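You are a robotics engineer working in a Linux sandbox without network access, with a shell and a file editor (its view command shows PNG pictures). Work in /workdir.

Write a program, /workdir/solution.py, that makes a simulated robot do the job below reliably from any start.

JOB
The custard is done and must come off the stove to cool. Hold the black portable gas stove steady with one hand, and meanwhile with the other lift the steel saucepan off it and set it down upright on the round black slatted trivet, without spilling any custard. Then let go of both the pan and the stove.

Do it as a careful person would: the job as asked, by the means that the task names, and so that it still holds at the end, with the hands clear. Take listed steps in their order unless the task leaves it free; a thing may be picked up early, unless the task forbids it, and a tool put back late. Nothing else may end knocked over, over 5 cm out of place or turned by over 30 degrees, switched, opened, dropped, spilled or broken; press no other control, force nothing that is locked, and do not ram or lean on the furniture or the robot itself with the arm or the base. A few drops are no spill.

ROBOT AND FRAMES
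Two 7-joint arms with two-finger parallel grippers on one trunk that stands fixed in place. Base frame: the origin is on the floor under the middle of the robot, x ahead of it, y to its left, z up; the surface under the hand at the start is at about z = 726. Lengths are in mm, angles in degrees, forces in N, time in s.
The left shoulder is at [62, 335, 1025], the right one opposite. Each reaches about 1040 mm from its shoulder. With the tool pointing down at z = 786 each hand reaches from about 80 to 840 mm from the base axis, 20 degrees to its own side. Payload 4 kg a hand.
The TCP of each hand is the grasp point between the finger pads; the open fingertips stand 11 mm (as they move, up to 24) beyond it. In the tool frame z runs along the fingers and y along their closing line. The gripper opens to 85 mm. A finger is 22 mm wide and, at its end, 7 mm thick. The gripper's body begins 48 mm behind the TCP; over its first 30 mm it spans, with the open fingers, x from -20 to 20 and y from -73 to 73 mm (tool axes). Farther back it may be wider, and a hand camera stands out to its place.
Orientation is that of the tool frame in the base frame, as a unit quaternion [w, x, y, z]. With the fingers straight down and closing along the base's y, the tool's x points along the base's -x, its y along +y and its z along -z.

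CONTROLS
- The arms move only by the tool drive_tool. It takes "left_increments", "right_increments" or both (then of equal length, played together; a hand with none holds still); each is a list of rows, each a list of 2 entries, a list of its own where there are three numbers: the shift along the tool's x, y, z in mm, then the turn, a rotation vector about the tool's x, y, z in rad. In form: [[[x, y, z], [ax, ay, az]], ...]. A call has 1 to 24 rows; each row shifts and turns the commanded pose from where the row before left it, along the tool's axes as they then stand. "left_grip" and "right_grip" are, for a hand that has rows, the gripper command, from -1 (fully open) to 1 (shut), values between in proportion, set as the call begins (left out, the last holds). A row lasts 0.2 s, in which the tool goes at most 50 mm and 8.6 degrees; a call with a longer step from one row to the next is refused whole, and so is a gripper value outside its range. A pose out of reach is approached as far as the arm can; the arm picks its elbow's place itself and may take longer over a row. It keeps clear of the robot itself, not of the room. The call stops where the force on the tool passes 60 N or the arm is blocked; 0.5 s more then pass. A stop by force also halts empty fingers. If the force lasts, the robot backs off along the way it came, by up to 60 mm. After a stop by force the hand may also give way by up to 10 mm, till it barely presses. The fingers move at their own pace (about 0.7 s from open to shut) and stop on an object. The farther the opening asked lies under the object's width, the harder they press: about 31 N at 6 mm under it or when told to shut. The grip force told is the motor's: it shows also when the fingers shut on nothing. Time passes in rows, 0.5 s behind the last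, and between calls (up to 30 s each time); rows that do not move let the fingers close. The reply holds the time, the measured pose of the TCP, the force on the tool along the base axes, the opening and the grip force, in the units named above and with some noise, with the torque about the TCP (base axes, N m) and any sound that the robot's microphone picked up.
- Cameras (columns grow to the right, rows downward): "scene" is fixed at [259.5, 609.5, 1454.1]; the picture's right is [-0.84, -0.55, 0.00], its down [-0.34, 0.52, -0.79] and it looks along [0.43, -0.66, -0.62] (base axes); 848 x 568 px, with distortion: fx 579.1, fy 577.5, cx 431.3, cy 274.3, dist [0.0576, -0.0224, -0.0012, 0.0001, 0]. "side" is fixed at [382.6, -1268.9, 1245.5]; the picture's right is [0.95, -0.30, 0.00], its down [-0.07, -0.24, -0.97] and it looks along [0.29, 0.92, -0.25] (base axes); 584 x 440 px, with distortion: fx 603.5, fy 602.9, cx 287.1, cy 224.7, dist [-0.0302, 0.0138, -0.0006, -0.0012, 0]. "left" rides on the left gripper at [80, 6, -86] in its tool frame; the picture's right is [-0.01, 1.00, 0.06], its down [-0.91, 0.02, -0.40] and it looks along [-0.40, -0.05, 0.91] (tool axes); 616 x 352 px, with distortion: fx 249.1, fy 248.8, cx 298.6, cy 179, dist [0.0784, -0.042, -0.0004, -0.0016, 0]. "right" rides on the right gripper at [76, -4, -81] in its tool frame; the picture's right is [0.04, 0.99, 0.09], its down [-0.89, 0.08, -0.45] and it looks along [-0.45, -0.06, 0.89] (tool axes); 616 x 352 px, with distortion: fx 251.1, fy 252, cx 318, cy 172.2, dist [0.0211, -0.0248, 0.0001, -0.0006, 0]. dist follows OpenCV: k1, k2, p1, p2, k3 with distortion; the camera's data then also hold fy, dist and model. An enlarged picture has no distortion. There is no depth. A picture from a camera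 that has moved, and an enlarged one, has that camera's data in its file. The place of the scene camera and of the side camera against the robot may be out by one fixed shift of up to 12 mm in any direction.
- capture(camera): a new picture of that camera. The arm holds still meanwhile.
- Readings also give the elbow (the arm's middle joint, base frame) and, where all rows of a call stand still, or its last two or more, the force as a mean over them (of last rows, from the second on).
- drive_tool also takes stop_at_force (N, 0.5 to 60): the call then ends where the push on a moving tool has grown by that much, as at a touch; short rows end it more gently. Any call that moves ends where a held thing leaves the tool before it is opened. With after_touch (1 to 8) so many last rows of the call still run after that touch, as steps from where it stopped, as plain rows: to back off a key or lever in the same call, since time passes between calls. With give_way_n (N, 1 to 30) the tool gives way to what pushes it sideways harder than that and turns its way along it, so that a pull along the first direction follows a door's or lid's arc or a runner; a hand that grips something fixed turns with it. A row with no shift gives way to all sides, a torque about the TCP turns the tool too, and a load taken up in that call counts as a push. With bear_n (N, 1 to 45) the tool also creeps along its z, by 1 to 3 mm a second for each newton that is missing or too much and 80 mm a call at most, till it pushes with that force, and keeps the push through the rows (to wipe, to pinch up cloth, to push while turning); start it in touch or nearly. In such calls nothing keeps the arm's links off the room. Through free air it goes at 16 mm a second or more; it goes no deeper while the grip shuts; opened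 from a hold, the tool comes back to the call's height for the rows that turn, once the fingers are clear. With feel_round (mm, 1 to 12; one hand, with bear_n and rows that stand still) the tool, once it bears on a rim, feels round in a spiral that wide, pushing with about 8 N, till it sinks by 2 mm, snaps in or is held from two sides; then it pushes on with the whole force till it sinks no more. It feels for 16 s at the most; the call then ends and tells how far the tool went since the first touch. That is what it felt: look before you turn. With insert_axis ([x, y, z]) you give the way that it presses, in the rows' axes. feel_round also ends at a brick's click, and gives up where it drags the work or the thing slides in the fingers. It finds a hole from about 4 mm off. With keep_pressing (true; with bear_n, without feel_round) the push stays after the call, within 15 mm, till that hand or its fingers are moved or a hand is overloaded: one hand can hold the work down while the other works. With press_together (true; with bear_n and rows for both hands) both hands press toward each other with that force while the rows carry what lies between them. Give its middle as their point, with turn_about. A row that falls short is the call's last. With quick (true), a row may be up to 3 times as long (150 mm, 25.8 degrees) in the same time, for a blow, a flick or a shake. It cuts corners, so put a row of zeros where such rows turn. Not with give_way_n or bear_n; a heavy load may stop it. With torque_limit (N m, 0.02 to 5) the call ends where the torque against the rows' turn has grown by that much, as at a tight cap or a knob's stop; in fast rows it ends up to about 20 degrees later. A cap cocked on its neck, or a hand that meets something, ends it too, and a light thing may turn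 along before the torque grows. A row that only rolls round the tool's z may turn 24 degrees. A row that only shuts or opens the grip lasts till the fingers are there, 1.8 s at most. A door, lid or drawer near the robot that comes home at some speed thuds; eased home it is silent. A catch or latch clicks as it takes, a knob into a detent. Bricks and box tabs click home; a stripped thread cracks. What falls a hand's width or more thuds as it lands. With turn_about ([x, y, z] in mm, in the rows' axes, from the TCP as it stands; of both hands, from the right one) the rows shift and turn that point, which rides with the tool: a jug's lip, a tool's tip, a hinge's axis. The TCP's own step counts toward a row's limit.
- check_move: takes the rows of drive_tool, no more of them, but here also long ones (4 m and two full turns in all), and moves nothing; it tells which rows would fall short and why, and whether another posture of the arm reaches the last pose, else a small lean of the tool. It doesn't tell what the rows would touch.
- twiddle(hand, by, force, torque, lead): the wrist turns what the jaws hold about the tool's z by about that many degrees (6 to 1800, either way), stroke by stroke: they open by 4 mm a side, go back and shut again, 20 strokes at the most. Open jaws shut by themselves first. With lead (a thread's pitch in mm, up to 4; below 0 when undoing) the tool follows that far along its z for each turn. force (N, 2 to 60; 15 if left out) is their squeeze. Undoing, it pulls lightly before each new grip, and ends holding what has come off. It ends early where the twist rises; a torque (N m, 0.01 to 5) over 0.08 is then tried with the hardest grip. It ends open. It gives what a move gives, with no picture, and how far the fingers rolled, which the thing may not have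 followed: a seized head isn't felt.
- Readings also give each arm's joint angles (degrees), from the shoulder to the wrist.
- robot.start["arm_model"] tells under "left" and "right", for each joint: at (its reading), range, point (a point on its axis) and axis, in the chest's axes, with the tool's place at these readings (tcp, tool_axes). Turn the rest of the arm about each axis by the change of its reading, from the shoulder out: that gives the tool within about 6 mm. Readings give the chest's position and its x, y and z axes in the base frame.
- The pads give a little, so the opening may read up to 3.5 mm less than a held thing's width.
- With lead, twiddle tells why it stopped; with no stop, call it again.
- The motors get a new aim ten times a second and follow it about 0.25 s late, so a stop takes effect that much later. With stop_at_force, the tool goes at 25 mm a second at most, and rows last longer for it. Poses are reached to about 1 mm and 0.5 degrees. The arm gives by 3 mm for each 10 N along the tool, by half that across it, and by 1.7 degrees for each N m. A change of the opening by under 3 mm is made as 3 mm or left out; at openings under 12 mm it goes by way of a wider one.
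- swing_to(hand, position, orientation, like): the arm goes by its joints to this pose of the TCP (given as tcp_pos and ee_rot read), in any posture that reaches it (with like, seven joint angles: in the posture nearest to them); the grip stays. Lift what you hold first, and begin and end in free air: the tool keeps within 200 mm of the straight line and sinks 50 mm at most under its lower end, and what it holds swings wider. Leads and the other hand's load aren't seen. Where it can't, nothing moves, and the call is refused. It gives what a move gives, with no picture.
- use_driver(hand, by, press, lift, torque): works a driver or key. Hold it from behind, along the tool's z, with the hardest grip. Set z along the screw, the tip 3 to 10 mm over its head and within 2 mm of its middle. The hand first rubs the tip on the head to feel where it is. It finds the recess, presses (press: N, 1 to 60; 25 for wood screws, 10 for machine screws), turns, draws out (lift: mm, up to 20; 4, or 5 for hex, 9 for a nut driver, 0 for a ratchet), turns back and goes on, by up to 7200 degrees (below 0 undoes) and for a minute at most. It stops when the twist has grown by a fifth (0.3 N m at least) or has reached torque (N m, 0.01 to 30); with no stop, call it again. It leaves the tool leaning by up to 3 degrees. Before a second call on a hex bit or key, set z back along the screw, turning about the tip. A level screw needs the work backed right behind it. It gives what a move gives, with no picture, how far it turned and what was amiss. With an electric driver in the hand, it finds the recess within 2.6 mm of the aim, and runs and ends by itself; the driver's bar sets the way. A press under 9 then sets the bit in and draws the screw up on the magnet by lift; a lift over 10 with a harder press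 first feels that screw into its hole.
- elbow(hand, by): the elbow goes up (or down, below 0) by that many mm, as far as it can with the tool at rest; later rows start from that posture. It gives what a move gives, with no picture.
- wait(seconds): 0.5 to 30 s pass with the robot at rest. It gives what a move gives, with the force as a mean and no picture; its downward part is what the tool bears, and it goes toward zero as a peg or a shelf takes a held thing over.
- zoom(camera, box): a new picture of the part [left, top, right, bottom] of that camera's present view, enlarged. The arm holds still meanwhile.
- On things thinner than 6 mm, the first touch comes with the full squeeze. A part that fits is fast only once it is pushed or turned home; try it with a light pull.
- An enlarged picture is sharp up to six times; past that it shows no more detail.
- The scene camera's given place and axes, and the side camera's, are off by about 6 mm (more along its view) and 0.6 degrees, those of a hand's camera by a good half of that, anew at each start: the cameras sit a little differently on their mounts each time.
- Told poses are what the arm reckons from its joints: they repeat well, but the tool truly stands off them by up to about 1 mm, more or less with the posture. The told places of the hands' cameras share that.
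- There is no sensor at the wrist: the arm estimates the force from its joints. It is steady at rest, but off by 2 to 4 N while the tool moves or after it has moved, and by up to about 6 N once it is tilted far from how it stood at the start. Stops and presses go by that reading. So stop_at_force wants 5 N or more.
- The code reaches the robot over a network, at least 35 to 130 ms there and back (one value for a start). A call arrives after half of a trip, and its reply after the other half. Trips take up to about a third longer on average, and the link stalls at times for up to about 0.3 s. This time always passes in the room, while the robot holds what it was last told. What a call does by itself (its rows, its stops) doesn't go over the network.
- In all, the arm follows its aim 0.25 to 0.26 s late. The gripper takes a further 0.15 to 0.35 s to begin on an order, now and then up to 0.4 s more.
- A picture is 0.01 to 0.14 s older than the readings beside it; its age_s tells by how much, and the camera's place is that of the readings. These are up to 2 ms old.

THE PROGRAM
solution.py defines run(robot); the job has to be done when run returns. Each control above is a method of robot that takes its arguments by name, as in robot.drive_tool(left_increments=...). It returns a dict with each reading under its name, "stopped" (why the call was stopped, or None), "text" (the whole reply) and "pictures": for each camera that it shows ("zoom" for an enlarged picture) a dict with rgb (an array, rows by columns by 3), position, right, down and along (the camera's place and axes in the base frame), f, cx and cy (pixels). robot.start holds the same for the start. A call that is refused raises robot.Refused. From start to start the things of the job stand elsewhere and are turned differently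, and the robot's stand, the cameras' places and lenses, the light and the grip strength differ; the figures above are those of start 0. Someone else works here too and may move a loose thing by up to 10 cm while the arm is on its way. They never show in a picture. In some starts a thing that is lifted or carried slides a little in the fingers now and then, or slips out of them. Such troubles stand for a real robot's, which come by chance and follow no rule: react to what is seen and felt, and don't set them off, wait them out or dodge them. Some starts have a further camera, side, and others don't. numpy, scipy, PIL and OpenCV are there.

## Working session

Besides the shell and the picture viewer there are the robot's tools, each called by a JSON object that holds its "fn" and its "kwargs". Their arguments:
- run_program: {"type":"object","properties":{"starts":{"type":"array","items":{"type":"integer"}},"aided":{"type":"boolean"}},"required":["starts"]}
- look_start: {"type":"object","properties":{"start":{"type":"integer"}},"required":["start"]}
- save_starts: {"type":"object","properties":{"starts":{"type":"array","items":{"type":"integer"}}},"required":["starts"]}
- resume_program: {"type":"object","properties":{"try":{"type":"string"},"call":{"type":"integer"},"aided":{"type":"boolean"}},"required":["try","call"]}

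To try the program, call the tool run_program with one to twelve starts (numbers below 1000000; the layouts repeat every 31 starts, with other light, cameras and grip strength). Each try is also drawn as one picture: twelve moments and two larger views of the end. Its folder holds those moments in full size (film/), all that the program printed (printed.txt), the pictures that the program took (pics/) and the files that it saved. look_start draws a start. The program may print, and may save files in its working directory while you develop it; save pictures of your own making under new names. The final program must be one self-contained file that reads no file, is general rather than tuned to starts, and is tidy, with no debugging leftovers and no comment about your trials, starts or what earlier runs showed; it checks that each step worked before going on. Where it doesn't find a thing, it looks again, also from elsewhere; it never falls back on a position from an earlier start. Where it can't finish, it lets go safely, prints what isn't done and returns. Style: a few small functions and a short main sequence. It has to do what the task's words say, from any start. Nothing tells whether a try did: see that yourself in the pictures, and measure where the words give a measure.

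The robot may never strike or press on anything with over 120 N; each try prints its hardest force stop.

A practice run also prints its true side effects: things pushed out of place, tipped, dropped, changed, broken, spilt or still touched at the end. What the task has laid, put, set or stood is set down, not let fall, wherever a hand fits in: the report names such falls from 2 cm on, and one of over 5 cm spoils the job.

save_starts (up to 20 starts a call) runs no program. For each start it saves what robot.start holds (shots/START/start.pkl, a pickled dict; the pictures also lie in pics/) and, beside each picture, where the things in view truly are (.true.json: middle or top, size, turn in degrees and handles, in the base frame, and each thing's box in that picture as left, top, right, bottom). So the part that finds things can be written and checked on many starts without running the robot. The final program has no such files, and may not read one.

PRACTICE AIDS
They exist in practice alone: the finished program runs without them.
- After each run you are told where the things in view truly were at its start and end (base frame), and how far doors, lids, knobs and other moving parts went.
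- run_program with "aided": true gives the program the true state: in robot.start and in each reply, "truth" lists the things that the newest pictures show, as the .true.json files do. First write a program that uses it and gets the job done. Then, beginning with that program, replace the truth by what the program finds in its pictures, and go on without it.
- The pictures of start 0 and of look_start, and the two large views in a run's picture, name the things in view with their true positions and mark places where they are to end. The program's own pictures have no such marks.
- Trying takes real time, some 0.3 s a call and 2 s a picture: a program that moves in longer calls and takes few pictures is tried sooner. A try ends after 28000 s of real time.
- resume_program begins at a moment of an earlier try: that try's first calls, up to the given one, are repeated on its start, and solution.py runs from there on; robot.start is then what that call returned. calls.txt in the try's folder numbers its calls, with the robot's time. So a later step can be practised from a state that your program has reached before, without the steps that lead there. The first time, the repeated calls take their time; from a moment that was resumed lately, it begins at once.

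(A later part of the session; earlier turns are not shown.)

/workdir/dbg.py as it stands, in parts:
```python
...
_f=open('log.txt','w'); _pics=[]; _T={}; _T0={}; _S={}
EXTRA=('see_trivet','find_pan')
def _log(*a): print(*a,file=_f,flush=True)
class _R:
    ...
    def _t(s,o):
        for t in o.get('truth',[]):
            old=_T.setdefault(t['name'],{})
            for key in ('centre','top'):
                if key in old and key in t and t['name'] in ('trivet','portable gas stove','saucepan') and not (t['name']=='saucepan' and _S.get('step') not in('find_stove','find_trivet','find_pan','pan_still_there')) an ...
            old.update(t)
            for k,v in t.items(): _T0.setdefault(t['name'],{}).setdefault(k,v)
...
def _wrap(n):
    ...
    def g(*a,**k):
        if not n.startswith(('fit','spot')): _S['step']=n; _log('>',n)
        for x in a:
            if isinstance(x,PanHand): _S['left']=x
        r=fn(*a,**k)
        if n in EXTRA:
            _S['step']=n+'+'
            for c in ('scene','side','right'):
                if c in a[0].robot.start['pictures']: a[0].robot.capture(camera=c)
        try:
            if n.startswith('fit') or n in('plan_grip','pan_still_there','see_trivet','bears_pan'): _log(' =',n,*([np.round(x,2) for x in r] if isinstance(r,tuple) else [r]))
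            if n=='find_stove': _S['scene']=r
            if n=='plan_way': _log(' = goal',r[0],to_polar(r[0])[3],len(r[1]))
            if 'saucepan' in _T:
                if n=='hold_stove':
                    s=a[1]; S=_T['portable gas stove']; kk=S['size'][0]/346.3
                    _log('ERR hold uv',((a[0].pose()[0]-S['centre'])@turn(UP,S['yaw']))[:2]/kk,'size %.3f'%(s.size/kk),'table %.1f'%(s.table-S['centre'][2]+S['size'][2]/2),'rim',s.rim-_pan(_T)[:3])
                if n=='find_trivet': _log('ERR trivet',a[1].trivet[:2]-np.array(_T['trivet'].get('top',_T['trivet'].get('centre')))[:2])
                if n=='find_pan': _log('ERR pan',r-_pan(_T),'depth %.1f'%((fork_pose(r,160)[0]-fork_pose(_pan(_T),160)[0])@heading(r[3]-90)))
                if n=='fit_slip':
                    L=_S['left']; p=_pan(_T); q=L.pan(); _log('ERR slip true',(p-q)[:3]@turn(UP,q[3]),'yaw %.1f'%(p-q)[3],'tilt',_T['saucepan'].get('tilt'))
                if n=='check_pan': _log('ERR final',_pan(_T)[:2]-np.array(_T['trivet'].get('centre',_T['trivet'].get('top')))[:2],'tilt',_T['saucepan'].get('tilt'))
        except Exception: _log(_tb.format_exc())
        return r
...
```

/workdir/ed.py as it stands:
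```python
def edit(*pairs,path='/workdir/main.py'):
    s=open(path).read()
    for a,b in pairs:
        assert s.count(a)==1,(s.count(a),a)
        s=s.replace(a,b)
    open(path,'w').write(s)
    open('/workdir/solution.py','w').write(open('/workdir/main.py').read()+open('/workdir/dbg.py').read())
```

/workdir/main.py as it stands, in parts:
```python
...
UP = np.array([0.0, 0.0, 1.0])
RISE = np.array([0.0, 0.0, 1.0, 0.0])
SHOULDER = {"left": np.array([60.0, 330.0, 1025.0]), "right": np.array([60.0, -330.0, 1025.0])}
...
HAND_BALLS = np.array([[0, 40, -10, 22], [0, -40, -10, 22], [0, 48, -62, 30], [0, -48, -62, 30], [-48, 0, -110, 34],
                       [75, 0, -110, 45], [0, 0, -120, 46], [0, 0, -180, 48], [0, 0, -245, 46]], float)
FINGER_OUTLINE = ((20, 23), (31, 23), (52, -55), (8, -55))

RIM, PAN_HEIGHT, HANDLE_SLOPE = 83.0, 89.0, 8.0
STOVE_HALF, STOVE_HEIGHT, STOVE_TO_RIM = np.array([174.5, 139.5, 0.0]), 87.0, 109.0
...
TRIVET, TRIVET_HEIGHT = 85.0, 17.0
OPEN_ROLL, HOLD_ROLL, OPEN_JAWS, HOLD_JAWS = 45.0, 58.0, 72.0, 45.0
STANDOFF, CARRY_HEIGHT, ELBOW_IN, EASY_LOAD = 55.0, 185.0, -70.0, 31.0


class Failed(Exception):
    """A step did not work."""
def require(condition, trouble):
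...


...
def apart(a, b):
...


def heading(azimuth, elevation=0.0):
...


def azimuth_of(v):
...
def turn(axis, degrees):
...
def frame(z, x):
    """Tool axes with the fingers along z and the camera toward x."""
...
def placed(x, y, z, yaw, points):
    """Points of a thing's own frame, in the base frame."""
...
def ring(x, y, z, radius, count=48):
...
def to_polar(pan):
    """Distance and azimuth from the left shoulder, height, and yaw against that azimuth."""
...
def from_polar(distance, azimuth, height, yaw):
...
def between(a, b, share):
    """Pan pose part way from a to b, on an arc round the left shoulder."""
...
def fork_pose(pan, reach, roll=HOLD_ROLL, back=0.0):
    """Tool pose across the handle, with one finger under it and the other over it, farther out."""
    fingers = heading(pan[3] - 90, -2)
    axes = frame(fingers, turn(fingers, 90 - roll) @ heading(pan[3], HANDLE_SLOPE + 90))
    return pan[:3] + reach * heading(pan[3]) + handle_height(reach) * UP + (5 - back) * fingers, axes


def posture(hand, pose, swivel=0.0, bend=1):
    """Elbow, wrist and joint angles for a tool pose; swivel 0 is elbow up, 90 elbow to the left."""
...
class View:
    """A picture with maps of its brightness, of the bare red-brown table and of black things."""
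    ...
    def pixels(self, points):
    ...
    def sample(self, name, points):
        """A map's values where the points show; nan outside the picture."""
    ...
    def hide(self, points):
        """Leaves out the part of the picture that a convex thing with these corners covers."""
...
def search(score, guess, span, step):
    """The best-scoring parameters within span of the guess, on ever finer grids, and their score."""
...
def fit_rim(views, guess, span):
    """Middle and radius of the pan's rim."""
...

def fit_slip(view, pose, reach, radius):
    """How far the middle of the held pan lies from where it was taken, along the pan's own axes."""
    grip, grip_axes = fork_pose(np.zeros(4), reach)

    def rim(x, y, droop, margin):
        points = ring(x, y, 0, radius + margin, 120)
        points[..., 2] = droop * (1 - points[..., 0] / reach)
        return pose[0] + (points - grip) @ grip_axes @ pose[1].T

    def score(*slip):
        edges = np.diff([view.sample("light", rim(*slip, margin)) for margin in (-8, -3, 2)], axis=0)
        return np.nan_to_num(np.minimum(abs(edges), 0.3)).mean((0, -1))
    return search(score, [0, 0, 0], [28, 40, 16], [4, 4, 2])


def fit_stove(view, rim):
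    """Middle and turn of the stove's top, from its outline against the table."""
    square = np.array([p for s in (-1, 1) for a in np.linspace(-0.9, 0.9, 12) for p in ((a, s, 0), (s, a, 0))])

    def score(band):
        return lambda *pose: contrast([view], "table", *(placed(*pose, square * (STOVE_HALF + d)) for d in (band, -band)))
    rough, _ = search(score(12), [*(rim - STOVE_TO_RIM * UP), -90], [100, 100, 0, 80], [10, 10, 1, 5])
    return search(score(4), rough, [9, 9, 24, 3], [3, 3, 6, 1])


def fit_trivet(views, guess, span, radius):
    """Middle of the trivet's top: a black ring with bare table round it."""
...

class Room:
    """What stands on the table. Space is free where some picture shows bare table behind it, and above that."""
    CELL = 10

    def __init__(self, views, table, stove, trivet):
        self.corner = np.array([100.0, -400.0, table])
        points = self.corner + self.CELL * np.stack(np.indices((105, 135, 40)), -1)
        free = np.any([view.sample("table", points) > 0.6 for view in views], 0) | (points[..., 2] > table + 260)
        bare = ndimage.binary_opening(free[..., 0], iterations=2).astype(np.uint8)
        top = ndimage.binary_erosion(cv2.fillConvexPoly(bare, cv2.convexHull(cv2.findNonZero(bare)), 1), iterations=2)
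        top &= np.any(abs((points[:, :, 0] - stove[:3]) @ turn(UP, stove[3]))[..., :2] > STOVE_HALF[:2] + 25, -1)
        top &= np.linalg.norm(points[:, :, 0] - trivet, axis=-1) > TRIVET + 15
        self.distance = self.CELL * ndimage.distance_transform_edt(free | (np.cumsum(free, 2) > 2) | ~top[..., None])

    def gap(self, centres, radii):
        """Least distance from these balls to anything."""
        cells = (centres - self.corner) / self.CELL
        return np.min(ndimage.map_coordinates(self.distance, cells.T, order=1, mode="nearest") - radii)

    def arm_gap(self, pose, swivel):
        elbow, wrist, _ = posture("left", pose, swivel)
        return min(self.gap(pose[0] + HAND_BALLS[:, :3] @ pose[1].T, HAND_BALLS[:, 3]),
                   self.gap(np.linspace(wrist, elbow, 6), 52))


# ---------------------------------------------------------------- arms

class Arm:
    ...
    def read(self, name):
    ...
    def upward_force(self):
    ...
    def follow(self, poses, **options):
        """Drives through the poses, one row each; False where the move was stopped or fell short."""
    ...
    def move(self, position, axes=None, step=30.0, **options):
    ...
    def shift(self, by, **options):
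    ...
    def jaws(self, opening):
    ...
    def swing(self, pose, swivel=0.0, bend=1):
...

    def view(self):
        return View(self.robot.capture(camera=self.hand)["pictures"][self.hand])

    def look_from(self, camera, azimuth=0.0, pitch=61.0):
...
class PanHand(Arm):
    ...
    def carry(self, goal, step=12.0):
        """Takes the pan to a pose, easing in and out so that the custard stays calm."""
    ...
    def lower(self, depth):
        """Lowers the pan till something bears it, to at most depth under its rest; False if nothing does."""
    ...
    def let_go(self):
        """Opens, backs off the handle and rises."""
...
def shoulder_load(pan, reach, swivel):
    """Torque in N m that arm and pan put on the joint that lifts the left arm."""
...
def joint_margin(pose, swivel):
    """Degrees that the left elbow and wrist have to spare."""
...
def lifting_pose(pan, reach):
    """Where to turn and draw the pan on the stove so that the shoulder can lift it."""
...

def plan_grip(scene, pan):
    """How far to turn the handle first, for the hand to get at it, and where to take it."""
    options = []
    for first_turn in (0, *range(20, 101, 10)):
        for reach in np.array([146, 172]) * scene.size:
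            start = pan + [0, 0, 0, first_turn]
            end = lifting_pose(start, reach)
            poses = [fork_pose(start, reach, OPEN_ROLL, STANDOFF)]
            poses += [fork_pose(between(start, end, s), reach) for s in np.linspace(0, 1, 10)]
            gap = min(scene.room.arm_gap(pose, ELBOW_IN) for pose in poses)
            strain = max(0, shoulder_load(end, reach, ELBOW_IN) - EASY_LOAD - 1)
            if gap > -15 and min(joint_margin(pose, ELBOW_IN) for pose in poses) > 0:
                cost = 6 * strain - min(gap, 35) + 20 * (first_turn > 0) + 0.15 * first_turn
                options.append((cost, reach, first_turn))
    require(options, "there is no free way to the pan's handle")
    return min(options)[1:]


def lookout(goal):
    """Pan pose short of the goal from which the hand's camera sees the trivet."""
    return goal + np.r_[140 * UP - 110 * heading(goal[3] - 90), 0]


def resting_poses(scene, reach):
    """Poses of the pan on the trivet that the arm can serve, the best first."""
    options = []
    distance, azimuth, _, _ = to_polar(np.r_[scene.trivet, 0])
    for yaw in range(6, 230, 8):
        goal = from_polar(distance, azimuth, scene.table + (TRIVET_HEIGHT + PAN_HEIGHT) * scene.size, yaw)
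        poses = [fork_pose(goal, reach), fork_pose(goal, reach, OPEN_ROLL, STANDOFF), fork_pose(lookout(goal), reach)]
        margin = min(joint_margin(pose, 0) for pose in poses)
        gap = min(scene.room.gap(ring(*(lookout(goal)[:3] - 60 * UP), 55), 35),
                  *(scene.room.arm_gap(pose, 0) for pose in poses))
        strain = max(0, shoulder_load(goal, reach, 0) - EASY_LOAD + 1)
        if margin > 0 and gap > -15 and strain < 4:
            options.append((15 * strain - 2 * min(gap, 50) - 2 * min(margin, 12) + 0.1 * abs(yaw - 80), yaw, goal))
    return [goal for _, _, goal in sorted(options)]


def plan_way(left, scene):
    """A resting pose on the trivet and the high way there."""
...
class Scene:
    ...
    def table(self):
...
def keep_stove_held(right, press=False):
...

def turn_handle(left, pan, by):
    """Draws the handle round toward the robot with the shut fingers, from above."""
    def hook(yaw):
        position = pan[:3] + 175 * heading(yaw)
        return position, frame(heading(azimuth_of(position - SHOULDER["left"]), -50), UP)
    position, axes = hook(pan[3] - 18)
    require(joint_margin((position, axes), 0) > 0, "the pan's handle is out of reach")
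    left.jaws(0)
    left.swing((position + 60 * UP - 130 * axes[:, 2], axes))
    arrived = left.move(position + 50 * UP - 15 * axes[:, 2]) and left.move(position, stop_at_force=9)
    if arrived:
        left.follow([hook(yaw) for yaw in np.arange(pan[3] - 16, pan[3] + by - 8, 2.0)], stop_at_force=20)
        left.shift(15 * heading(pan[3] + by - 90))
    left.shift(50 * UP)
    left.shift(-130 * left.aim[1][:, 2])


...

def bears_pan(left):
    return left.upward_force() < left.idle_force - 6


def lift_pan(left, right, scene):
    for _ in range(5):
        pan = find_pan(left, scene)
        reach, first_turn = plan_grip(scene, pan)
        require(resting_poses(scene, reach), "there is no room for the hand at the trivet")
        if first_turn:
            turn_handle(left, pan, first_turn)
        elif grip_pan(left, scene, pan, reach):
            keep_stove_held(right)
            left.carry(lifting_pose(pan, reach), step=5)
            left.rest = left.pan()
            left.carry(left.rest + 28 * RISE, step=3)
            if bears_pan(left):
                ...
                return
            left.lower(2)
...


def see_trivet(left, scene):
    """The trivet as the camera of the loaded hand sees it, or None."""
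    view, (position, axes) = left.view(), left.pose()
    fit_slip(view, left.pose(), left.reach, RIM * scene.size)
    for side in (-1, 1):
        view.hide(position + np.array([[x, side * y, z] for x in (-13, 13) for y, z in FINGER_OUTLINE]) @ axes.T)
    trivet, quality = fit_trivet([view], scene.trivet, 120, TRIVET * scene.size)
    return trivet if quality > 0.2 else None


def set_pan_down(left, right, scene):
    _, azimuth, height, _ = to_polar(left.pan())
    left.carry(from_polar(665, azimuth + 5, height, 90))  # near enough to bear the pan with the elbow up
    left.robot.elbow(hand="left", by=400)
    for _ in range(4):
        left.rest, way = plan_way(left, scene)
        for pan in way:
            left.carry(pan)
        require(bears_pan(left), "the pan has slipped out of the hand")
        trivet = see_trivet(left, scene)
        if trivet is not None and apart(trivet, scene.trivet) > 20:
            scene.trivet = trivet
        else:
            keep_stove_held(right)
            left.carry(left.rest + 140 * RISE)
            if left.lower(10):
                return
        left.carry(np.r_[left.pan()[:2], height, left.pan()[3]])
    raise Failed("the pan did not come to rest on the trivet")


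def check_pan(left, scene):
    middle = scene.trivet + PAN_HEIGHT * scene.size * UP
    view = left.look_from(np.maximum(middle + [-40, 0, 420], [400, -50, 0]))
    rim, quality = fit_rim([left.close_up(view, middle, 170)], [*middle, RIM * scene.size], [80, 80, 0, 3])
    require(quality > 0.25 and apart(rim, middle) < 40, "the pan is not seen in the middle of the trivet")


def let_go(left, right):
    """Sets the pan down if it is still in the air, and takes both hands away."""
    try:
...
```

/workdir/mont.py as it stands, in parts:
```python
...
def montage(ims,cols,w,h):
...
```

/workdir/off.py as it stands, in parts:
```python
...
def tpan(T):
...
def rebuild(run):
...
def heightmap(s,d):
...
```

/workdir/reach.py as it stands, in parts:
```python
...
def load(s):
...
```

View /workdir/v/m.png

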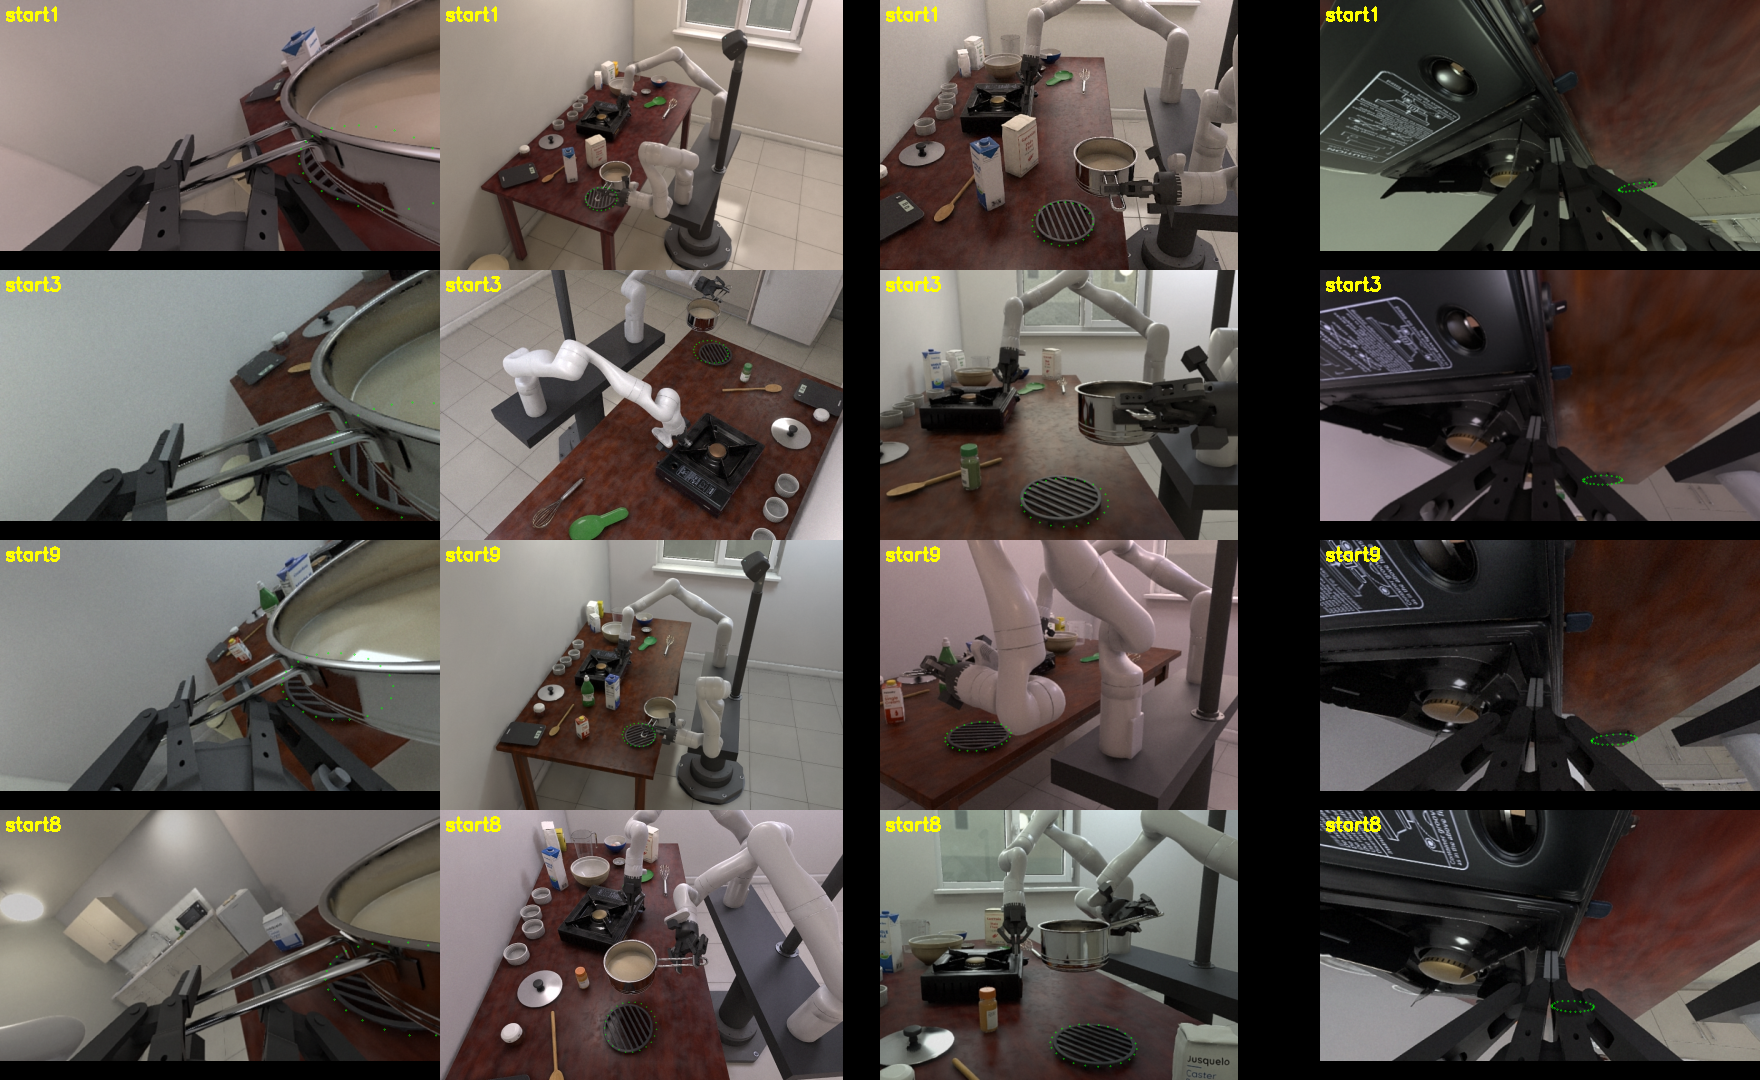

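```bash
cd /workdir && python - <<'E'
from ed import edit
s=open('main.py').read()
a=s.index('def fit_slip('); b=s.index('def fit_stove(')
edit((s[a:b],'''def fit_slip(view, pose, reach, radius):
    """How far the middle of the held pan lies from where it was taken, along the pan's own axes."""
    grip, grip_axes = fork_pose(np.zeros(4), reach)

    def score(x, y, droop):
        points = ring(x, y, 0, radius - BEAD, 120)
        points[..., 2] = droop * (1 - points[..., 0] / reach) - 1
        points = pose[0] + (points - grip) @ grip_axes @ pose[1].T
        across = np.cross(np.roll(points, 1, -2) - points, points - view.picture["position"])
        across /= np.linalg.norm(across, axis=-1, keepdims=True)
        light = [view.sample("light", points + BEAD * d * across) for d in (-1.4, -0.6, 0.6, 1.4)]
        return np.nan_to_num(np.minimum(abs(np.diff(light, axis=0)[::2]), 0.3)).mean((0, -1))
    return search(score, [0, 0, 0], [28, 40, 14], [4, 4, 2])


'''),('RIM, PAN_HEIGHT, HANDLE_SLOPE = 83.0, 89.0, 8.0','RIM, BEAD, PAN_HEIGHT, HANDLE_SLOPE = 83.0, 2.2, 89.0, 8.0'))
E
cat > t11.py <<'E'
from off import *
from mont import montage
import glob,main
ims=[]
for run in sys.argv[1:]:
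    d=pickle.load(open(f'{run}/views.pkl','rb'))
    for step,p,T,aim in d['pics']:
        if step=='see_trivet':
            aim,pose,reach=aim; k=(d['scene']['rim'][2]-d['scene']['top'])/109
            v=View(p); yaw=azimuth_of(aim[1][:,2])+90
            nominal=aim[0]-fork_pose(np.array([0,0,0,yaw]),reach)[0]
            slip,q=fit_slip(v,pose,reach,RIM*k)
            grip, ga = fork_pose(np.zeros(4), reach)
            w=lambda P:pose[0]+(P-grip)@ga@pose[1].T
            print(run,slip,'%.3f'%q,'err',(w(slip)-tpan(T)[:3])@turn(UP,yaw),'true',(tpan(T)[:3]-nominal)@turn(UP,yaw))
            im=cv2.resize(p['rgb'][...,::-1],None,fx=2,fy=2,interpolation=cv2.INTER_CUBIC)
            P=ring(slip[0],slip[1],0,RIM*k-BEAD,120); P[:,2]=slip[2]*(1-P[:,0]/reach)-1
            for u,x in zip(*v.pixels(w(P))): cv2.circle(im,(int(2*u+1),int(2*x+1)),1,(0,255,0))
            ims.append((run[9:],im[:im.shape[0]*3//4,im.shape[1]//2:]))
cv2.imwrite('v/m.png',montage(ims[:8],4,440,380))
E
python t11.py runs/015_start{1,3,8,9}
```

```text
runs/015_start1 [-3.7 -7.3 -3.5] 0.108 err [-3.  -2.5 -2.2] true [-1.4 -5.7 -0.2]
runs/015_start3 [ -7.9 -10.   -8.3] 0.098 err [ 1.  -5.1 -6.4] true [-9.5 -5.  -0.9]
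runs/015_start8 [-7.1 -7.7 -8.3] 0.105 err [-9.5 -4.7 -8.2] true [ 2.3 -3.  -0. ]
runs/015_start9 [-6.1 -6.2  1.9] 0.129 err [-2.2 -5.7  3.4] true [-3.4  0.2  0. ]
```

View /workdir/v/m.png

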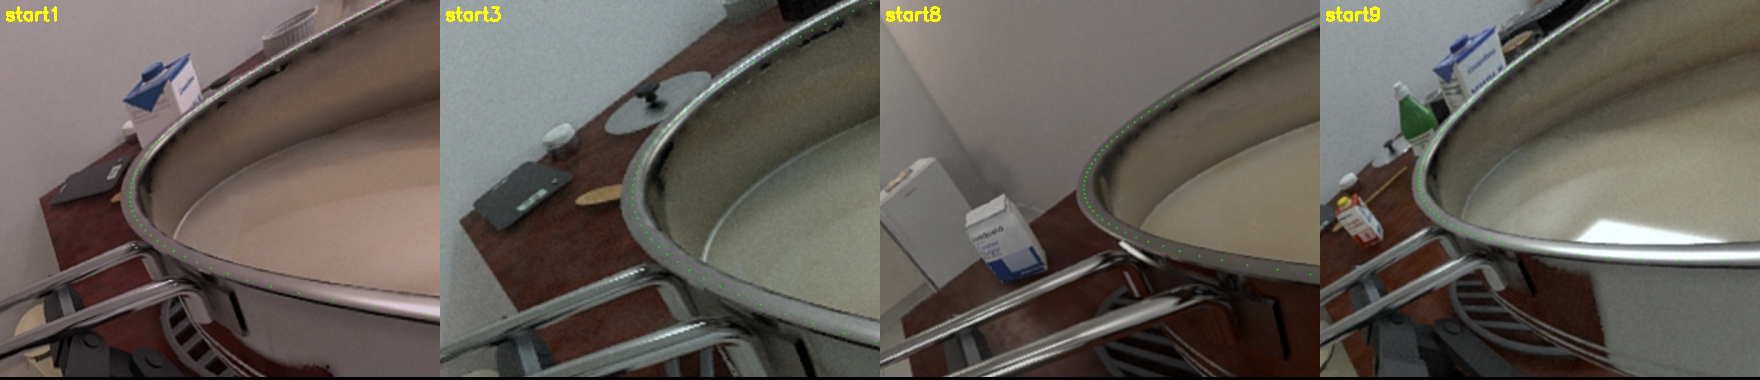

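```bash
cd /workdir && cat > t12.py <<'E'
from off import *
D=[]
for run in sys.argv[1:]:
    d=pickle.load(open(f'{run}/views.pkl','rb'))
    for step,p,T,aim in d['pics']:
        if step=='see_trivet': D.append((View(p),aim,tpan(T),(d['scene']['rim'][2]-d['scene']['top'])/109))
def fit(view,pose,reach,radius,dz,bead):
    grip, grip_axes = fork_pose(np.zeros(4), reach)
    def score(x, y, droop):
        points = ring(x, y, 0, radius, 120)
        points[..., 2] = droop * (1 - points[..., 0] / reach) + dz
        points = pose[0] + (points - grip) @ grip_axes @ pose[1].T
        across = np.cross(np.roll(points, 1, -2) - points, points - view.picture["position"])
        across /= np.linalg.norm(across, axis=-1, keepdims=True)
        light = [view.sample("light", points + bead * d * across) for d in (-1.4, -0.6, 0.6, 1.4)]
        return np.nan_to_num(np.minimum(abs(np.diff(light, axis=0)[::2]), 0.3)).mean((0, -1))
    s,q=search(score, [0, 0, 0], [16, 16, 10], [4, 4, 2])
    return pose[0]+(s-grip)@grip_axes@pose[1].T,q
for bead in (2.2,2.8):
  for r in (78.5,80,81.5):
    for dz in (-4,-2,0):
        E=[];Q=[]
        for v,(aim,pose,reach),t,k in D:
            c,q=fit(v,pose,reach,r*k,dz,bead); E.append((c-t[:3])@turn(UP,t[3])); Q.append(q)
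        print(bead,r,dz,np.mean(E,0),np.std(E,0),'%.3f'%np.mean(Q))
E
python t12.py runs/015_start{1,3,8,9}
```

```text
2.2 78.5 -4 [ 0.6 -5.3  1. ] [5.5 4.7 3.7] 0.109
2.2 78.5 -2 [ 0.1 -6.8 -2.1] [4.2 3.3 3.9] 0.111
2.2 78.5 0 [ 1.2 -3.6 -2.3] [5.2 6.  4.8] 0.108
2.2 80 -4 [-3.1 -3.7 -0.9] [6.  3.7 5.2] 0.108
2.2 80 -2 [-3.7 -8.8 -4.4] [3.5 3.  4.9] 0.108
2.2 80 0 [-3.1 -3.9 -5.1] [4.4 3.3 5.3] 0.107
2.2 81.5 -4 [-6.1 -5.7 -0.7] [5.8 5.9 3.8] 0.106
2.2 81.5 -2 [-2.4 -3.6 -1.5] [5.4 5.2 4.2] 0.106
2.2 81.5 0 [-4.1 -3.9 -3.9] [4.  0.9 4.1] 0.108
2.8 78.5 -4 [ 0.  -6.4 -0.5] [4.9 2.  4.2] 0.115
2.8 78.5 -2 [ 0.7 -4.  -1.3] [5.  3.4 4.1] 0.113
2.8 78.5 0 [-1.6 -6.5 -4.9] [3.2 2.9 2.5] 0.116
2.8 80 -4 [ -4.5 -10.3  -3.2] [3.7 2.3 3.1] 0.117
2.8 80 -2 [-3.5 -7.3 -3.5] [3.5 1.3 4.3] 0.118
2.8 80 0 [-3.4 -7.4 -6.3] [3.1 2.6 5.2] 0.117
2.8 81.5 -4 [-5.5 -8.2 -1.8] [3.5 1.8 4. ] 0.119
2.8 81.5 -2 [-5.2 -7.4 -3.8] [3.7 3.4 2.1] 0.115
2.8 81.5 0 [-4.6 -5.3 -4.3] [3.6 1.  4.1] 0.114
```

```bash
cd /workdir && sed -i 's/\[16, 16, 10\], \[4, 4, 2\]/[27, 39, 0], [3, 3, 2]/; s/for dz in (-4,-2,0)/for dz in (-4,-2.5,-1)/' t12.py && python t12.py runs/015_start{1,3,8,9}
```

```text
2.2 78.5 -4 [ 0.9 -1.   1.2] [ 3.2 10.1  0.6] 0.101
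2.2 78.5 -2.5 [2.2 4.5 1.2] [4.8 7.7 0.6] 0.097
2.2 78.5 -1 [2.6 7.5 1.2] [4.4 7.6 0.6] 0.096
2.2 80 -4 [-0.6  1.2  1.2] [3.1 9.4 0.6] 0.099
2.2 80 -2.5 [0.5 3.2 1.2] [ 3.2 10.3  0.6] 0.098
2.2 80 -1 [1.6 6.6 1.2] [ 3.3 10.6  0.6] 0.097
2.2 81.5 -4 [-1.9  1.9  1.2] [ 3.3 10.1  0.7] 0.098
2.2 81.5 -2.5 [-0.4  4.7  1.2] [ 3.  10.3  0.7] 0.097
2.2 81.5 -1 [2.5 8.1 1.2] [ 3.8 10.4  0.6] 0.097
2.8 78.5 -4 [ 2.7 -0.9  1.2] [ 2.8 10.6  0.6] 0.104
2.8 78.5 -2.5 [ 2.  -1.4  1.2] [3.4 8.2 0.6] 0.106
2.8 78.5 -1 [4.3 5.6 1.2] [2.8 9.6 0.6] 0.102
2.8 80 -4 [-1.3 -1.2  1.2] [ 3.4 10.8  0.6] 0.106
2.8 80 -2.5 [0.5 1.7 1.2] [ 3.7 11.1  0.6] 0.103
2.8 80 -1 [1.  4.7 1.2] [ 3.3 10.7  0.6] 0.101
2.8 81.5 -4 [-2.5 -0.1  1.2] [ 3.9 11.   0.7] 0.105
2.8 81.5 -2.5 [-0.3  4.6  1.2] [ 3.  10.   0.7] 0.101
2.8 81.5 -1 [-0.4  5.5  1.2] [ 4.8 11.4  0.7] 0.100
```

```bash
cd /workdir && sed -i 's/\[27, 39, 0\], \[3, 3, 2\]/[16, 20, 10], [4, 4, 2]/; s/+ dz$/+ dz + 0.035*points[...,1]/; s/for bead in (2.2,2.8)/for bead in (2.8,3.3)/; s/for dz in (-4,-2.5,-1)/for dz in (-4,-2)/' t12.py && python t12.py runs/015_start{1,3,8,9}; python - <<'E'
from off import *
for run in ('014_start0','015_start1','015_start3','015_start9','015_start8'):
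    d=pickle.load(open(f'runs/{run}/views.pkl','rb'))
    M={}
    for step,p,T,aim in d['pics']:
        if step in('see_trivet','pan_still_there'):
            a=aim if len(aim)==2 else aim[0]
            C=np.array([p['right'],p['down'],p['along']]).T
            M[step]=(C,a[1])
    mount=M['pan_still_there'][1].T@M['pan_still_there'][0]
    C,A=M['see_trivet']
    print(run,'tool-frame rot error',np.degrees(Rotation.from_matrix(A.T@C@mount.T).as_rotvec()),'pitch',np.degrees(np.arcsin((C@mount.T)[2,2])))
E
grep '  \. ' runs/015_start1/log.txt | sed -n '16,40p' | cut -c1-130
```

```text
2.8 78.5 -4 [ 0.2 -7.8  1.4] [4.1 2.5 3.8] 0.117
2.8 78.5 -2 [ 0.7 -5.   0.8] [3.9 2.3 3.8] 0.116
2.8 80 -4 [-3.8 -7.9 -1.2] [3.9 4.8 5.2] 0.115
2.8 80 -2 [-2.7 -6.8 -1.4] [3.  3.1 5. ] 0.118
2.8 81.5 -4 [-5.2 -6.4  0.3] [4.1 3.8 4.7] 0.116
2.8 81.5 -2 [-4.1 -5.2  0.1] [3.4 1.5 3.9] 0.118
3.3 78.5 -4 [ 0.2 -7.4  0.7] [4.2 2.5 4.2] 0.116
3.3 78.5 -2 [-1.  -7.3 -1.1] [3.  3.2 4. ] 0.116
3.3 80 -4 [ -3.6 -11.   -2.1] [3.1 4.1 2.3] 0.117
3.3 80 -2 [-2.7 -6.8 -1.6] [3.1 2.2 4.9] 0.117
3.3 81.5 -4 [-4.4 -6.4  1.7] [3.4 1.3 3.9] 0.116
3.3 81.5 -2 [-4.6 -7.7 -2.3] [4.  3.1 4.5] 0.112
014_start0 tool-frame rot error [-0.2 -0.2 -0.9] pitch -2.2517859697602756
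015_start1 tool-frame rot error [ 0.1 -0.1  0. ] pitch -2.012237720206415
015_start3 tool-frame rot error [-0.1  0.2  0.1] pitch -1.9702636503528557
015_start9 tool-frame rot error [-0.2  0.3 -0.4] pitch -1.8840708807861424
015_start8 tool-frame rot error [ 0.1 -0.1  0.1] pitch -2.011592403688148
  . swing l 65.7 [ 806.4   46.9 1117.1] F [0.8, 2.0, -1.3] op 72.3 0.1 q [ 66  64  79  96  11 -36 -19] RF 11.4  
  . drive l 71.9 [806.   47.3 976.6] F [-0.5, 0.9, -1.1] op 72.3 0.1 q [ 66  83  77  98  -7 -43 -19] RF 11.6  
  . drive l 75.2 [807.1  46.7 916.9] F [-1.3, 2.9, -1.3] op 72.3 0.0 q [ 66  91  76  96 -15 -43 -18] RF 11.6  
  . wait l 76.3 [806.4  47.3 917.5] F [-0.7, 3.2, -1.7] op 72.3 0.1 q [ 66  91  76  96 -15 -43 -18] RF 11.4  
  . drive l 79.2 [860.3  36.6 915. ] F [-1.7, 2.8, -3.2] op 72.3 0.0 q [ 60  92  76  84 -16 -37 -16] RF 11.4  
  . drive l 80.6 [861.1  36.7 915.6] F [-1.1, 1.9, -2.9] op 72.3 0.1 q [ 59  89  72  84 -17 -37 -23] RF 11.3  
  . drive l 82.8 [860.4  36.1 915.3] F [0.4, 1.0, -1.7] op 53.3 1.5 q [ 59  89  72  84 -17 -38 -23] RF 11.6 STOP stopped in row 3 
  . wait l 83.9 [861.4  37.6 915.8] F [0.1, 3.2, -3.7] op 50.7 0.0 q [ 59  89  73  84 -18 -37 -22] RF 11.8  
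  . drive l 87.7 [774.6  43.8 915. ] F [0.3, -1.4, -3.8] op 46.0 13.0 q [ 77 105  97  82 -42  14 -22] RF 11.6  
  . drive l 91.6 [774.3  45.8 944.7] F [-0.1, 1.0, -14.7] op 49.1 17.9 q [ 77 101  96  82 -41  14 -21] RF 12.1  
  . wait l 92.7 [774.4  45.9 944.6] F [-0.4, 1.0, -14.5] op 49.1 17.8 q [ 77 101  96  82 -41  14 -21] RF 12.0  
  . drive l 96.6 [ 775.4   45.5 1101.5] F [0.1, 0.4, -15.1] op 49.1 17.7 q [ 77  82  96  82 -33  14  -9] RF 11.9  
  . drive l 101.2 [ 730.8  183.8 1102.3] F [-0.4, 2.6, -15.1] op 49.7 19.9 q [ 40  44  57 117  28 -75  -7] RF 12.3  
  . elbow l 103.2 [ 731.6  185.  1102.1] F [0.8, 3.1, -15.7] op 49.7 20.3 q [ 20  34  25 116  28 -64  13] RF 11.8  
  . drive l 109.6 [ 603.8  496.3 1102.1] F [-0.7, 1.8, -13.9] op 49.7 19.6 q [-15  31  38 128  56 -89   8] RF 11.5  
  . drive l 115.8 [ 367.3  655.  1102. ] F [-0.3, 0.0, -15.5] op 49.7 19.4 q [ -65   28   34  132   86 -103   16] RF 11.7  
  . drive l 119.2 [367.5 655.5 964.4] F [-0.6, 1.8, -14.9] op 49.7 19.7 q [-80  52  13 134  85 -99  43] RF 11.5  
  . wait l 120.4 [367.4 655.5 964.6] F [-0.6, 1.7, -15.1] op 49.7 19.6 q [-80  52  13 134  85 -99  43] RF 11.5  
  . wait l 122.3 [367.4 655.5 964.5] F [-0.6, 1.7, -15.0] op 49.7 19.0 q [-80  52  13 134  85 -99  43] RF 11.5  
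  . drive l 125.3 [477.5 662.7 964.7] F [-0.5, 2.1, -14.7] op 49.7 18.9 q [-67  51   5 129  66 -91  38] RF 11.6  
  . drive l 129.1 [477.  663.  852.6] F [-0.2, 1.1, -15.9] op 49.7 18.8 q [-66  70   6 122  66 -98  48] RF 11.6  
  . drive l 133.6 [478.3 663.  825.6] F [-1.1, 1.5, -11.8] op 49.7 19.4 q [-67  74   5 120  66 -98  49] RF 11.7 STOP stopped in ro
  . drive l 136.6 [477.4 662.6 824.9] F [-0.8, 1.2, -1.2] op 72.3 0.0 q [-67  74   5 120  66 -98  50] RF 11.4  
  . drive l 138.0 [477.2 662.6 825. ] F [-0.2, 0.0, -1.9] op 72.3 0.0 q [ -65   74    7  120   65 -100   62] RF 11.2  
  . drive l 140.1 [422.2 658.9 827.2] F [0.5, 1.8, -1.5] op 72.3 0.1 q [-76  74   5 123  75 -98  68] RF 11.3  
```

```bash
cd /workdir && python - <<'E'
from ed import edit
s=open('main.py').read()
def blk(a,b): return s[s.index(a):s.index(b)]
edit(
('''        points = ring(x, y, 0, radius - BEAD, 120)
        points[..., 2] = droop * (1 - points[..., 0] / reach) - 1
''','''        points = ring(x, y, 0, radius - 4, 120)
        points[..., 2] = droop * (1 - points[..., 0] / reach) - 2
'''),
('83.0, 2.2, 89.0','83.0, 2.8, 89.0'),
('heading(pan[3] - 90, -2)','heading(pan[3] - 90, -1)'),
(blk('class Room:','    def gap(self'),'''class Room:
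    """What stands on the table. Space is free where some picture shows bare table behind it."""
    CELL = 10

    def __init__(self, views, table, stove, trivet):
        self.corner = np.array([100.0, -400.0, table])
        cells = np.stack(np.indices((105, 135, 26)), -1)
        points = self.corner + self.CELL * cells
        shown = np.array([view.sample("table", points) for view in views])
        free = np.any(shown > 0.6, 0)
        bare = ndimage.binary_opening(free[..., 0], iterations=2).astype(np.uint8)
        covering = 0  # in how many pictures something hides the bare table behind a cell
        for view, share in zip(views, shown):
            eye = (view.picture["position"] - self.corner) / self.CELL
            behind = np.moveaxis(eye + (cells - eye) * eye[2] / (eye[2] - cells[..., 2:]), -1, 0)[:2]
            covering += ndimage.map_coordinates(bare, behind, order=0) * (share < 0.4)
        top = ndimage.binary_erosion(cv2.fillConvexPoly(bare, cv2.convexHull(cv2.findNonZero(bare)), 1), iterations=2)
        top &= np.any(abs((points[:, :, 0] - stove[:3]) @ turn(UP, stove[3]))[..., :2] > STOVE_HALF[:2] + 25, -1)
        top &= np.linalg.norm(points[:, :, 0] - trivet, axis=-1) > TRIVET + 15
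        solid = top[..., None] & ~free & ((np.cumsum(free, 2) <= 2) | (covering >= 3))
        heights = np.max(solid * (cells[..., 2] + 1), 2, keepdims=True)
        self.distance = self.CELL * ndimage.distance_transform_edt(np.arange(40) >= heights)

'''),
('''    def arm_gap(self, pose, swivel):
        elbow, wrist, _ = posture("left", pose, swivel)
        return min(self.gap(pose[0] + HAND_BALLS[:, :3] @ pose[1].T, HAND_BALLS[:, 3]),
                   self.gap(np.linspace(wrist, elbow, 6), 52))
''','''    def arm_gap(self, pose, swivel):
        """Least distance from the left hand and forearm to anything; -inf where the joints can't give the pose."""
        if joint_margin(pose, swivel) < 0:
            return -np.inf
        elbow, wrist, _ = posture("left", pose, swivel)
        return min(self.gap(pose[0] + HAND_BALLS[:, :3] @ pose[1].T, HAND_BALLS[:, 3]),
                   self.gap(np.linspace(wrist, elbow, 6), 52))
'''),
(blk('def plan_grip(','def lookout('),'''def hook_pose(pan, by):
    """Tool pose with the fingertips at the height of the handle, so many degrees round from it."""
    position = pan[:3] + 175 * heading(pan[3] + by)
    return position, frame(heading(azimuth_of(position - SHOULDER["left"]), -50), UP)


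def askew(pan, by):
    """The pan pose to aim the fork at, for it to cross the handle at a slant once that is turned so far."""
    yaw = pan[3] + by
    return np.r_[pan[:3] + FAR_GRIP * (heading(yaw) - heading(yaw + SKEW)), yaw + SKEW]


def fork_gap(room, start, end, reach):
    """Room for forking the handle and turning the pan."""
    poses = [fork_pose(between(start, end, s), reach) for s in np.linspace(0, 1, 10)]
    return min(room.arm_gap(pose, ELBOW_IN) for pose in poses + [fork_pose(start, reach, OPEN_ROLL, STANDOFF)])


def plan_grip(scene, pan):
    """Where to take the handle, and how far and by what means to turn it first for the hand to get at it."""
    room, turns, options = scene.room, [(0, None, np.inf)], []
    for by in range(20, 101, 10):
        turns += [(by, hook_handle, min(room.arm_gap(hook_pose(pan, a), 0) for a in range(-18, by, 10))),
                  (by, nudge_handle, fork_gap(room, askew(pan, 0), askew(pan, by), FAR_GRIP) - 10)]
    for by, means, turning_gap in turns:
        for reach in np.array([NEAR_GRIP, FAR_GRIP]) * scene.size:
            start = pan + [0, 0, 0, by]
            end = lifting_pose(start, reach)
            gap = min(turning_gap, fork_gap(room, start, end, reach))
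            strain = max(0, shoulder_load(end, reach, ELBOW_IN) - EASY_LOAD - 1)
            if gap > LEAST_GAP:
                options.append((6 * strain - min(gap, 35) + 20 * (by > 0) + 0.15 * by, reach, by, means))
    require(options, "there is no free way to the pan's handle")
    return min(options, key=lambda option: option[0])[1:]


'''),
('if margin > 0 and gap > -15 and strain < 4:','if gap > LEAST_GAP and strain < 4:'),
('''STANDOFF, CARRY_HEIGHT, ELBOW_IN, EASY_LOAD = 55.0, 185.0, -70.0, 31.0
''','''NEAR_GRIP, FAR_GRIP, SKEW, STANDOFF, CARRY_HEIGHT = 146.0, 172.0, 22.0, 55.0, 185.0
ELBOW_IN, EASY_LOAD = -70.0, 31.0
LEAST_GAP = -15.0  # things come out larger than they are in the map of the room
'''),
(blk('def turn_handle(','def bears_pan('),'''def hook_handle(left, scene, pan, by):
    """Draws the handle round toward the robot with the shut fingers, from above."""
    position, axes = hook_pose(pan, -18)
    left.jaws(0)
    left.swing((position + 60 * UP - 130 * axes[:, 2], axes))
    if left.move(position + 50 * UP - 15 * axes[:, 2]) and pan_still_there(left, scene):
        if left.move(position, stop_at_force=9):
            left.follow([hook_pose(pan, a) for a in range(-16, by - 8, 2)], stop_at_force=20)
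            left.shift(15 * heading(pan[3] + by - 90))
    left.shift(50 * UP)
    left.shift(-130 * left.aim[1][:, 2])


def nudge_handle(left, scene, pan, by):
    """Turns a handle that points far away with a slanting grip."""
    if grip_pan(left, scene, askew(pan, 0), FAR_GRIP):
        for part in range(10, by + 1, 10):
            left.carry(askew(pan, part), step=5)
        left.let_go()


def pan_still_there(left, scene):
    rim, quality = fit_rim([left.view()], [*scene.rim, RIM * scene.size], [110, 110, 0, 0])
    return quality < 0.12 or apart(rim, scene.rim) < 18


def grip_pan(left, scene, pan, reach):
    """Forks the handle; False, with the hand withdrawn, where that did not work."""
    position, axes = fork_pose(pan, reach, OPEN_ROLL, STANDOFF)
    left.jaws(OPEN_JAWS)
    left.swing((position + 200 * UP, axes), ELBOW_IN, bend=-1)
    if not (left.move(position + 60 * UP, stop_at_force=14) and pan_still_there(left, scene)
            and left.move(position, stop_at_force=14)):
        left.move(position + 200 * UP, axes)
        return False
    left.reach, left.idle_force = reach, left.upward_force()
    if left.move(*fork_pose(pan, reach, OPEN_ROLL), stop_at_force=12) and left.move(*fork_pose(pan, reach)):
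        left.jaws(HOLD_JAWS)
        return True
    left.let_go()
    return False


'''),
('''        reach, first_turn = plan_grip(scene, pan)
''','''        reach, first_turn, turn_handle = plan_grip(scene, pan)
'''),
('turn_handle(left, pan, first_turn)','turn_handle(left, scene, pan, first_turn)'),
(blk('def see_trivet(','def check_pan('),'''def see_trivet(left, scene):
    """The trivet as the camera of the loaded hand sees it, else as a fixed camera does."""
    view, (position, axes) = left.view(), left.pose()
    for side in (-1, 1):
        view.hide(position + np.array([[x, side * y, z] for x in (-13, 13) for y, z in FINGER_OUTLINE]) @ axes.T)
    trivet, quality = fit_trivet([view], scene.trivet, 120, TRIVET * scene.size)
    if quality > 0.17 and apart(trivet, scene.trivet) < 20:
        return trivet
    views = [left.view(camera) for camera in ("scene", "side") if camera in left.robot.start["pictures"]]
    fits = [(trivet, quality)] + [fit_trivet([view], scene.trivet, 130, TRIVET * scene.size) for view in views]
    trivet, quality = max(fits, key=lambda fit: fit[1])
    require(quality > 0.22, "the trivet is no longer seen")
    return trivet


def see_slip(left, scene):
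    """How far the pan has slid in the fingers, leaving out what the camera can't tell from no slip."""
    slip, quality = fit_slip(left.view(), left.pose(), left.reach, RIM * scene.size)
    return (slip - np.clip(slip, -6, 6)) * [1, 1, 0] * (quality > 0.07)


def set_pan_down(left, right, scene):
    _, azimuth, height, _ = to_polar(left.pan())
    left.carry(from_polar(665, azimuth + 5, height, 90))  # near enough to bear the pan with the elbow up
    left.robot.elbow(hand="left", by=400)
    for _ in range(4):
        left.rest, way = plan_way(left, scene)
        for pan in way:
            left.carry(pan)
        require(bears_pan(left), "the pan has slipped out of the hand")
        trivet = see_trivet(left, scene)
        if apart(trivet, scene.trivet) < 20:
            scene.trivet = (scene.trivet + trivet) / 2
            left.rest[:2] = placed(*scene.trivet, left.rest[3], -see_slip(left, scene))[:2]
            keep_stove_held(right)
            left.carry(left.rest + 140 * RISE)
            if left.lower(10):
                return
        scene.trivet = trivet
        left.carry(np.r_[left.pan()[:2], height, left.pan()[3]])
    raise Failed("the pan did not come to rest on the trivet")


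'''),
('''    def view(self):
        return View(self.robot.capture(camera=self.hand)["pictures"][self.hand])
''','''    def view(self, camera=None):
        return View(self.robot.capture(camera=camera or self.hand)["pictures"][camera or self.hand])
'''),
)
s=open('dbg.py').read()
s=s.replace('turn_handle','hook_handle nudge_handle see_slip')
s=s.replace("[np.round(x,2) for x in r]","[x.__name__ if callable(x) else x if x is None else np.round(x,2 if np.ndim(x)==0 else 0) for x in r]")
s=s.replace("EXTRA=('see_trivet','find_pan')","EXTRA=('see_trivet',)").replace("('scene','side','right')","('scene','side')")
s=s.replace(",'find_pan','pan_still_there')) and",",'find_pan','grip_pan')) and")
open('dbg.py','w').write(s); edit()
E
cat > sl.sh <<'E'
#!/bin/bash
for d in "$@"; do echo "## $d"; grep -v '^  \. \|^>' $d/log.txt | grep -v "check ok\|True\|= see_trivet" | sed -E 's/= fit_(rim|stove|trivet) \[[^]]*\]/\1/; s/= fit_handle [^ ]*/handle/; s/ERR //; s/\.([0-9])[0-9]( |\])/.\1\2/g' | tr '\n' ';' | sed 's/  */ /g; s/= //g; s/\[ /[/g'; echo; grep 'STOP\|OOR' $d/log.txt | grep -v "changed by as much" | sed 's/stopped in //; s/; the commanded.*//' | cut -c1-190; done
E
cat > t9.py <<'E'
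from off import *
from mont import montage
import time
ims=[]
for run in sys.argv[1:]:
    t=time.time(); s,pan,d=rebuild(run); t1=time.time(); print(run,pan,plan_grip(s,pan),t1-t,time.time()-t1)
    ims.append((run,heightmap(s,d)[0]))
cv2.imwrite('v/m.png',montage(ims,3,540,420))
E
python t9.py 015_start{1,2,3,8,9,18}
```

```text
015_start1 [ 827.9 -107.4  914.3   80. ] (np.float64(147.07512362386723), 30, <function hook_handle at 0x7efef23c5bc0>) 0.5006377696990967 0.2826836109161377
015_start2 [781.1 -87.6 887.3  27. ] (np.float64(141.24138467936024), 20, <function nudge_handle at 0x7efef23c5c60>) 0.4066927433013916 0.32169270515441895
015_start3 [801.6 -35.4 916.3  75. ] (np.float64(169.2863178579246), 0, None) 0.35480546951293945 0.2760324478149414
015_start8 [ 724.1 -230.4  915.3   48. ] (np.float64(146.0350893426861), 0, None) 0.36766719818115234 0.3126232624053955Traceback (most recent call last):
  File "/workdir/t9.py", line 6, in <module>
    t=time.time(); s,pan,d=rebuild(run); t1=time.time(); print(run,pan,plan_grip(s,pan),t1-t,time.time()-t1)
                                                                       ~~~~~~~~~^^^^^^^
  File "/workdir/main.py", line 464, in plan_grip
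    require(options, "there is no free way to the pan's handle")
    ~~~~~~~^^^^^^^^^^^^^^^^^^^^^^^^^^^^^^^^^^^^^^^^^^^^^^^^^^^^^
  File "/workdir/main.py", line 38, in require
    raise Failed(trouble)
main.Failed: there is no free way to the pan's handle
```

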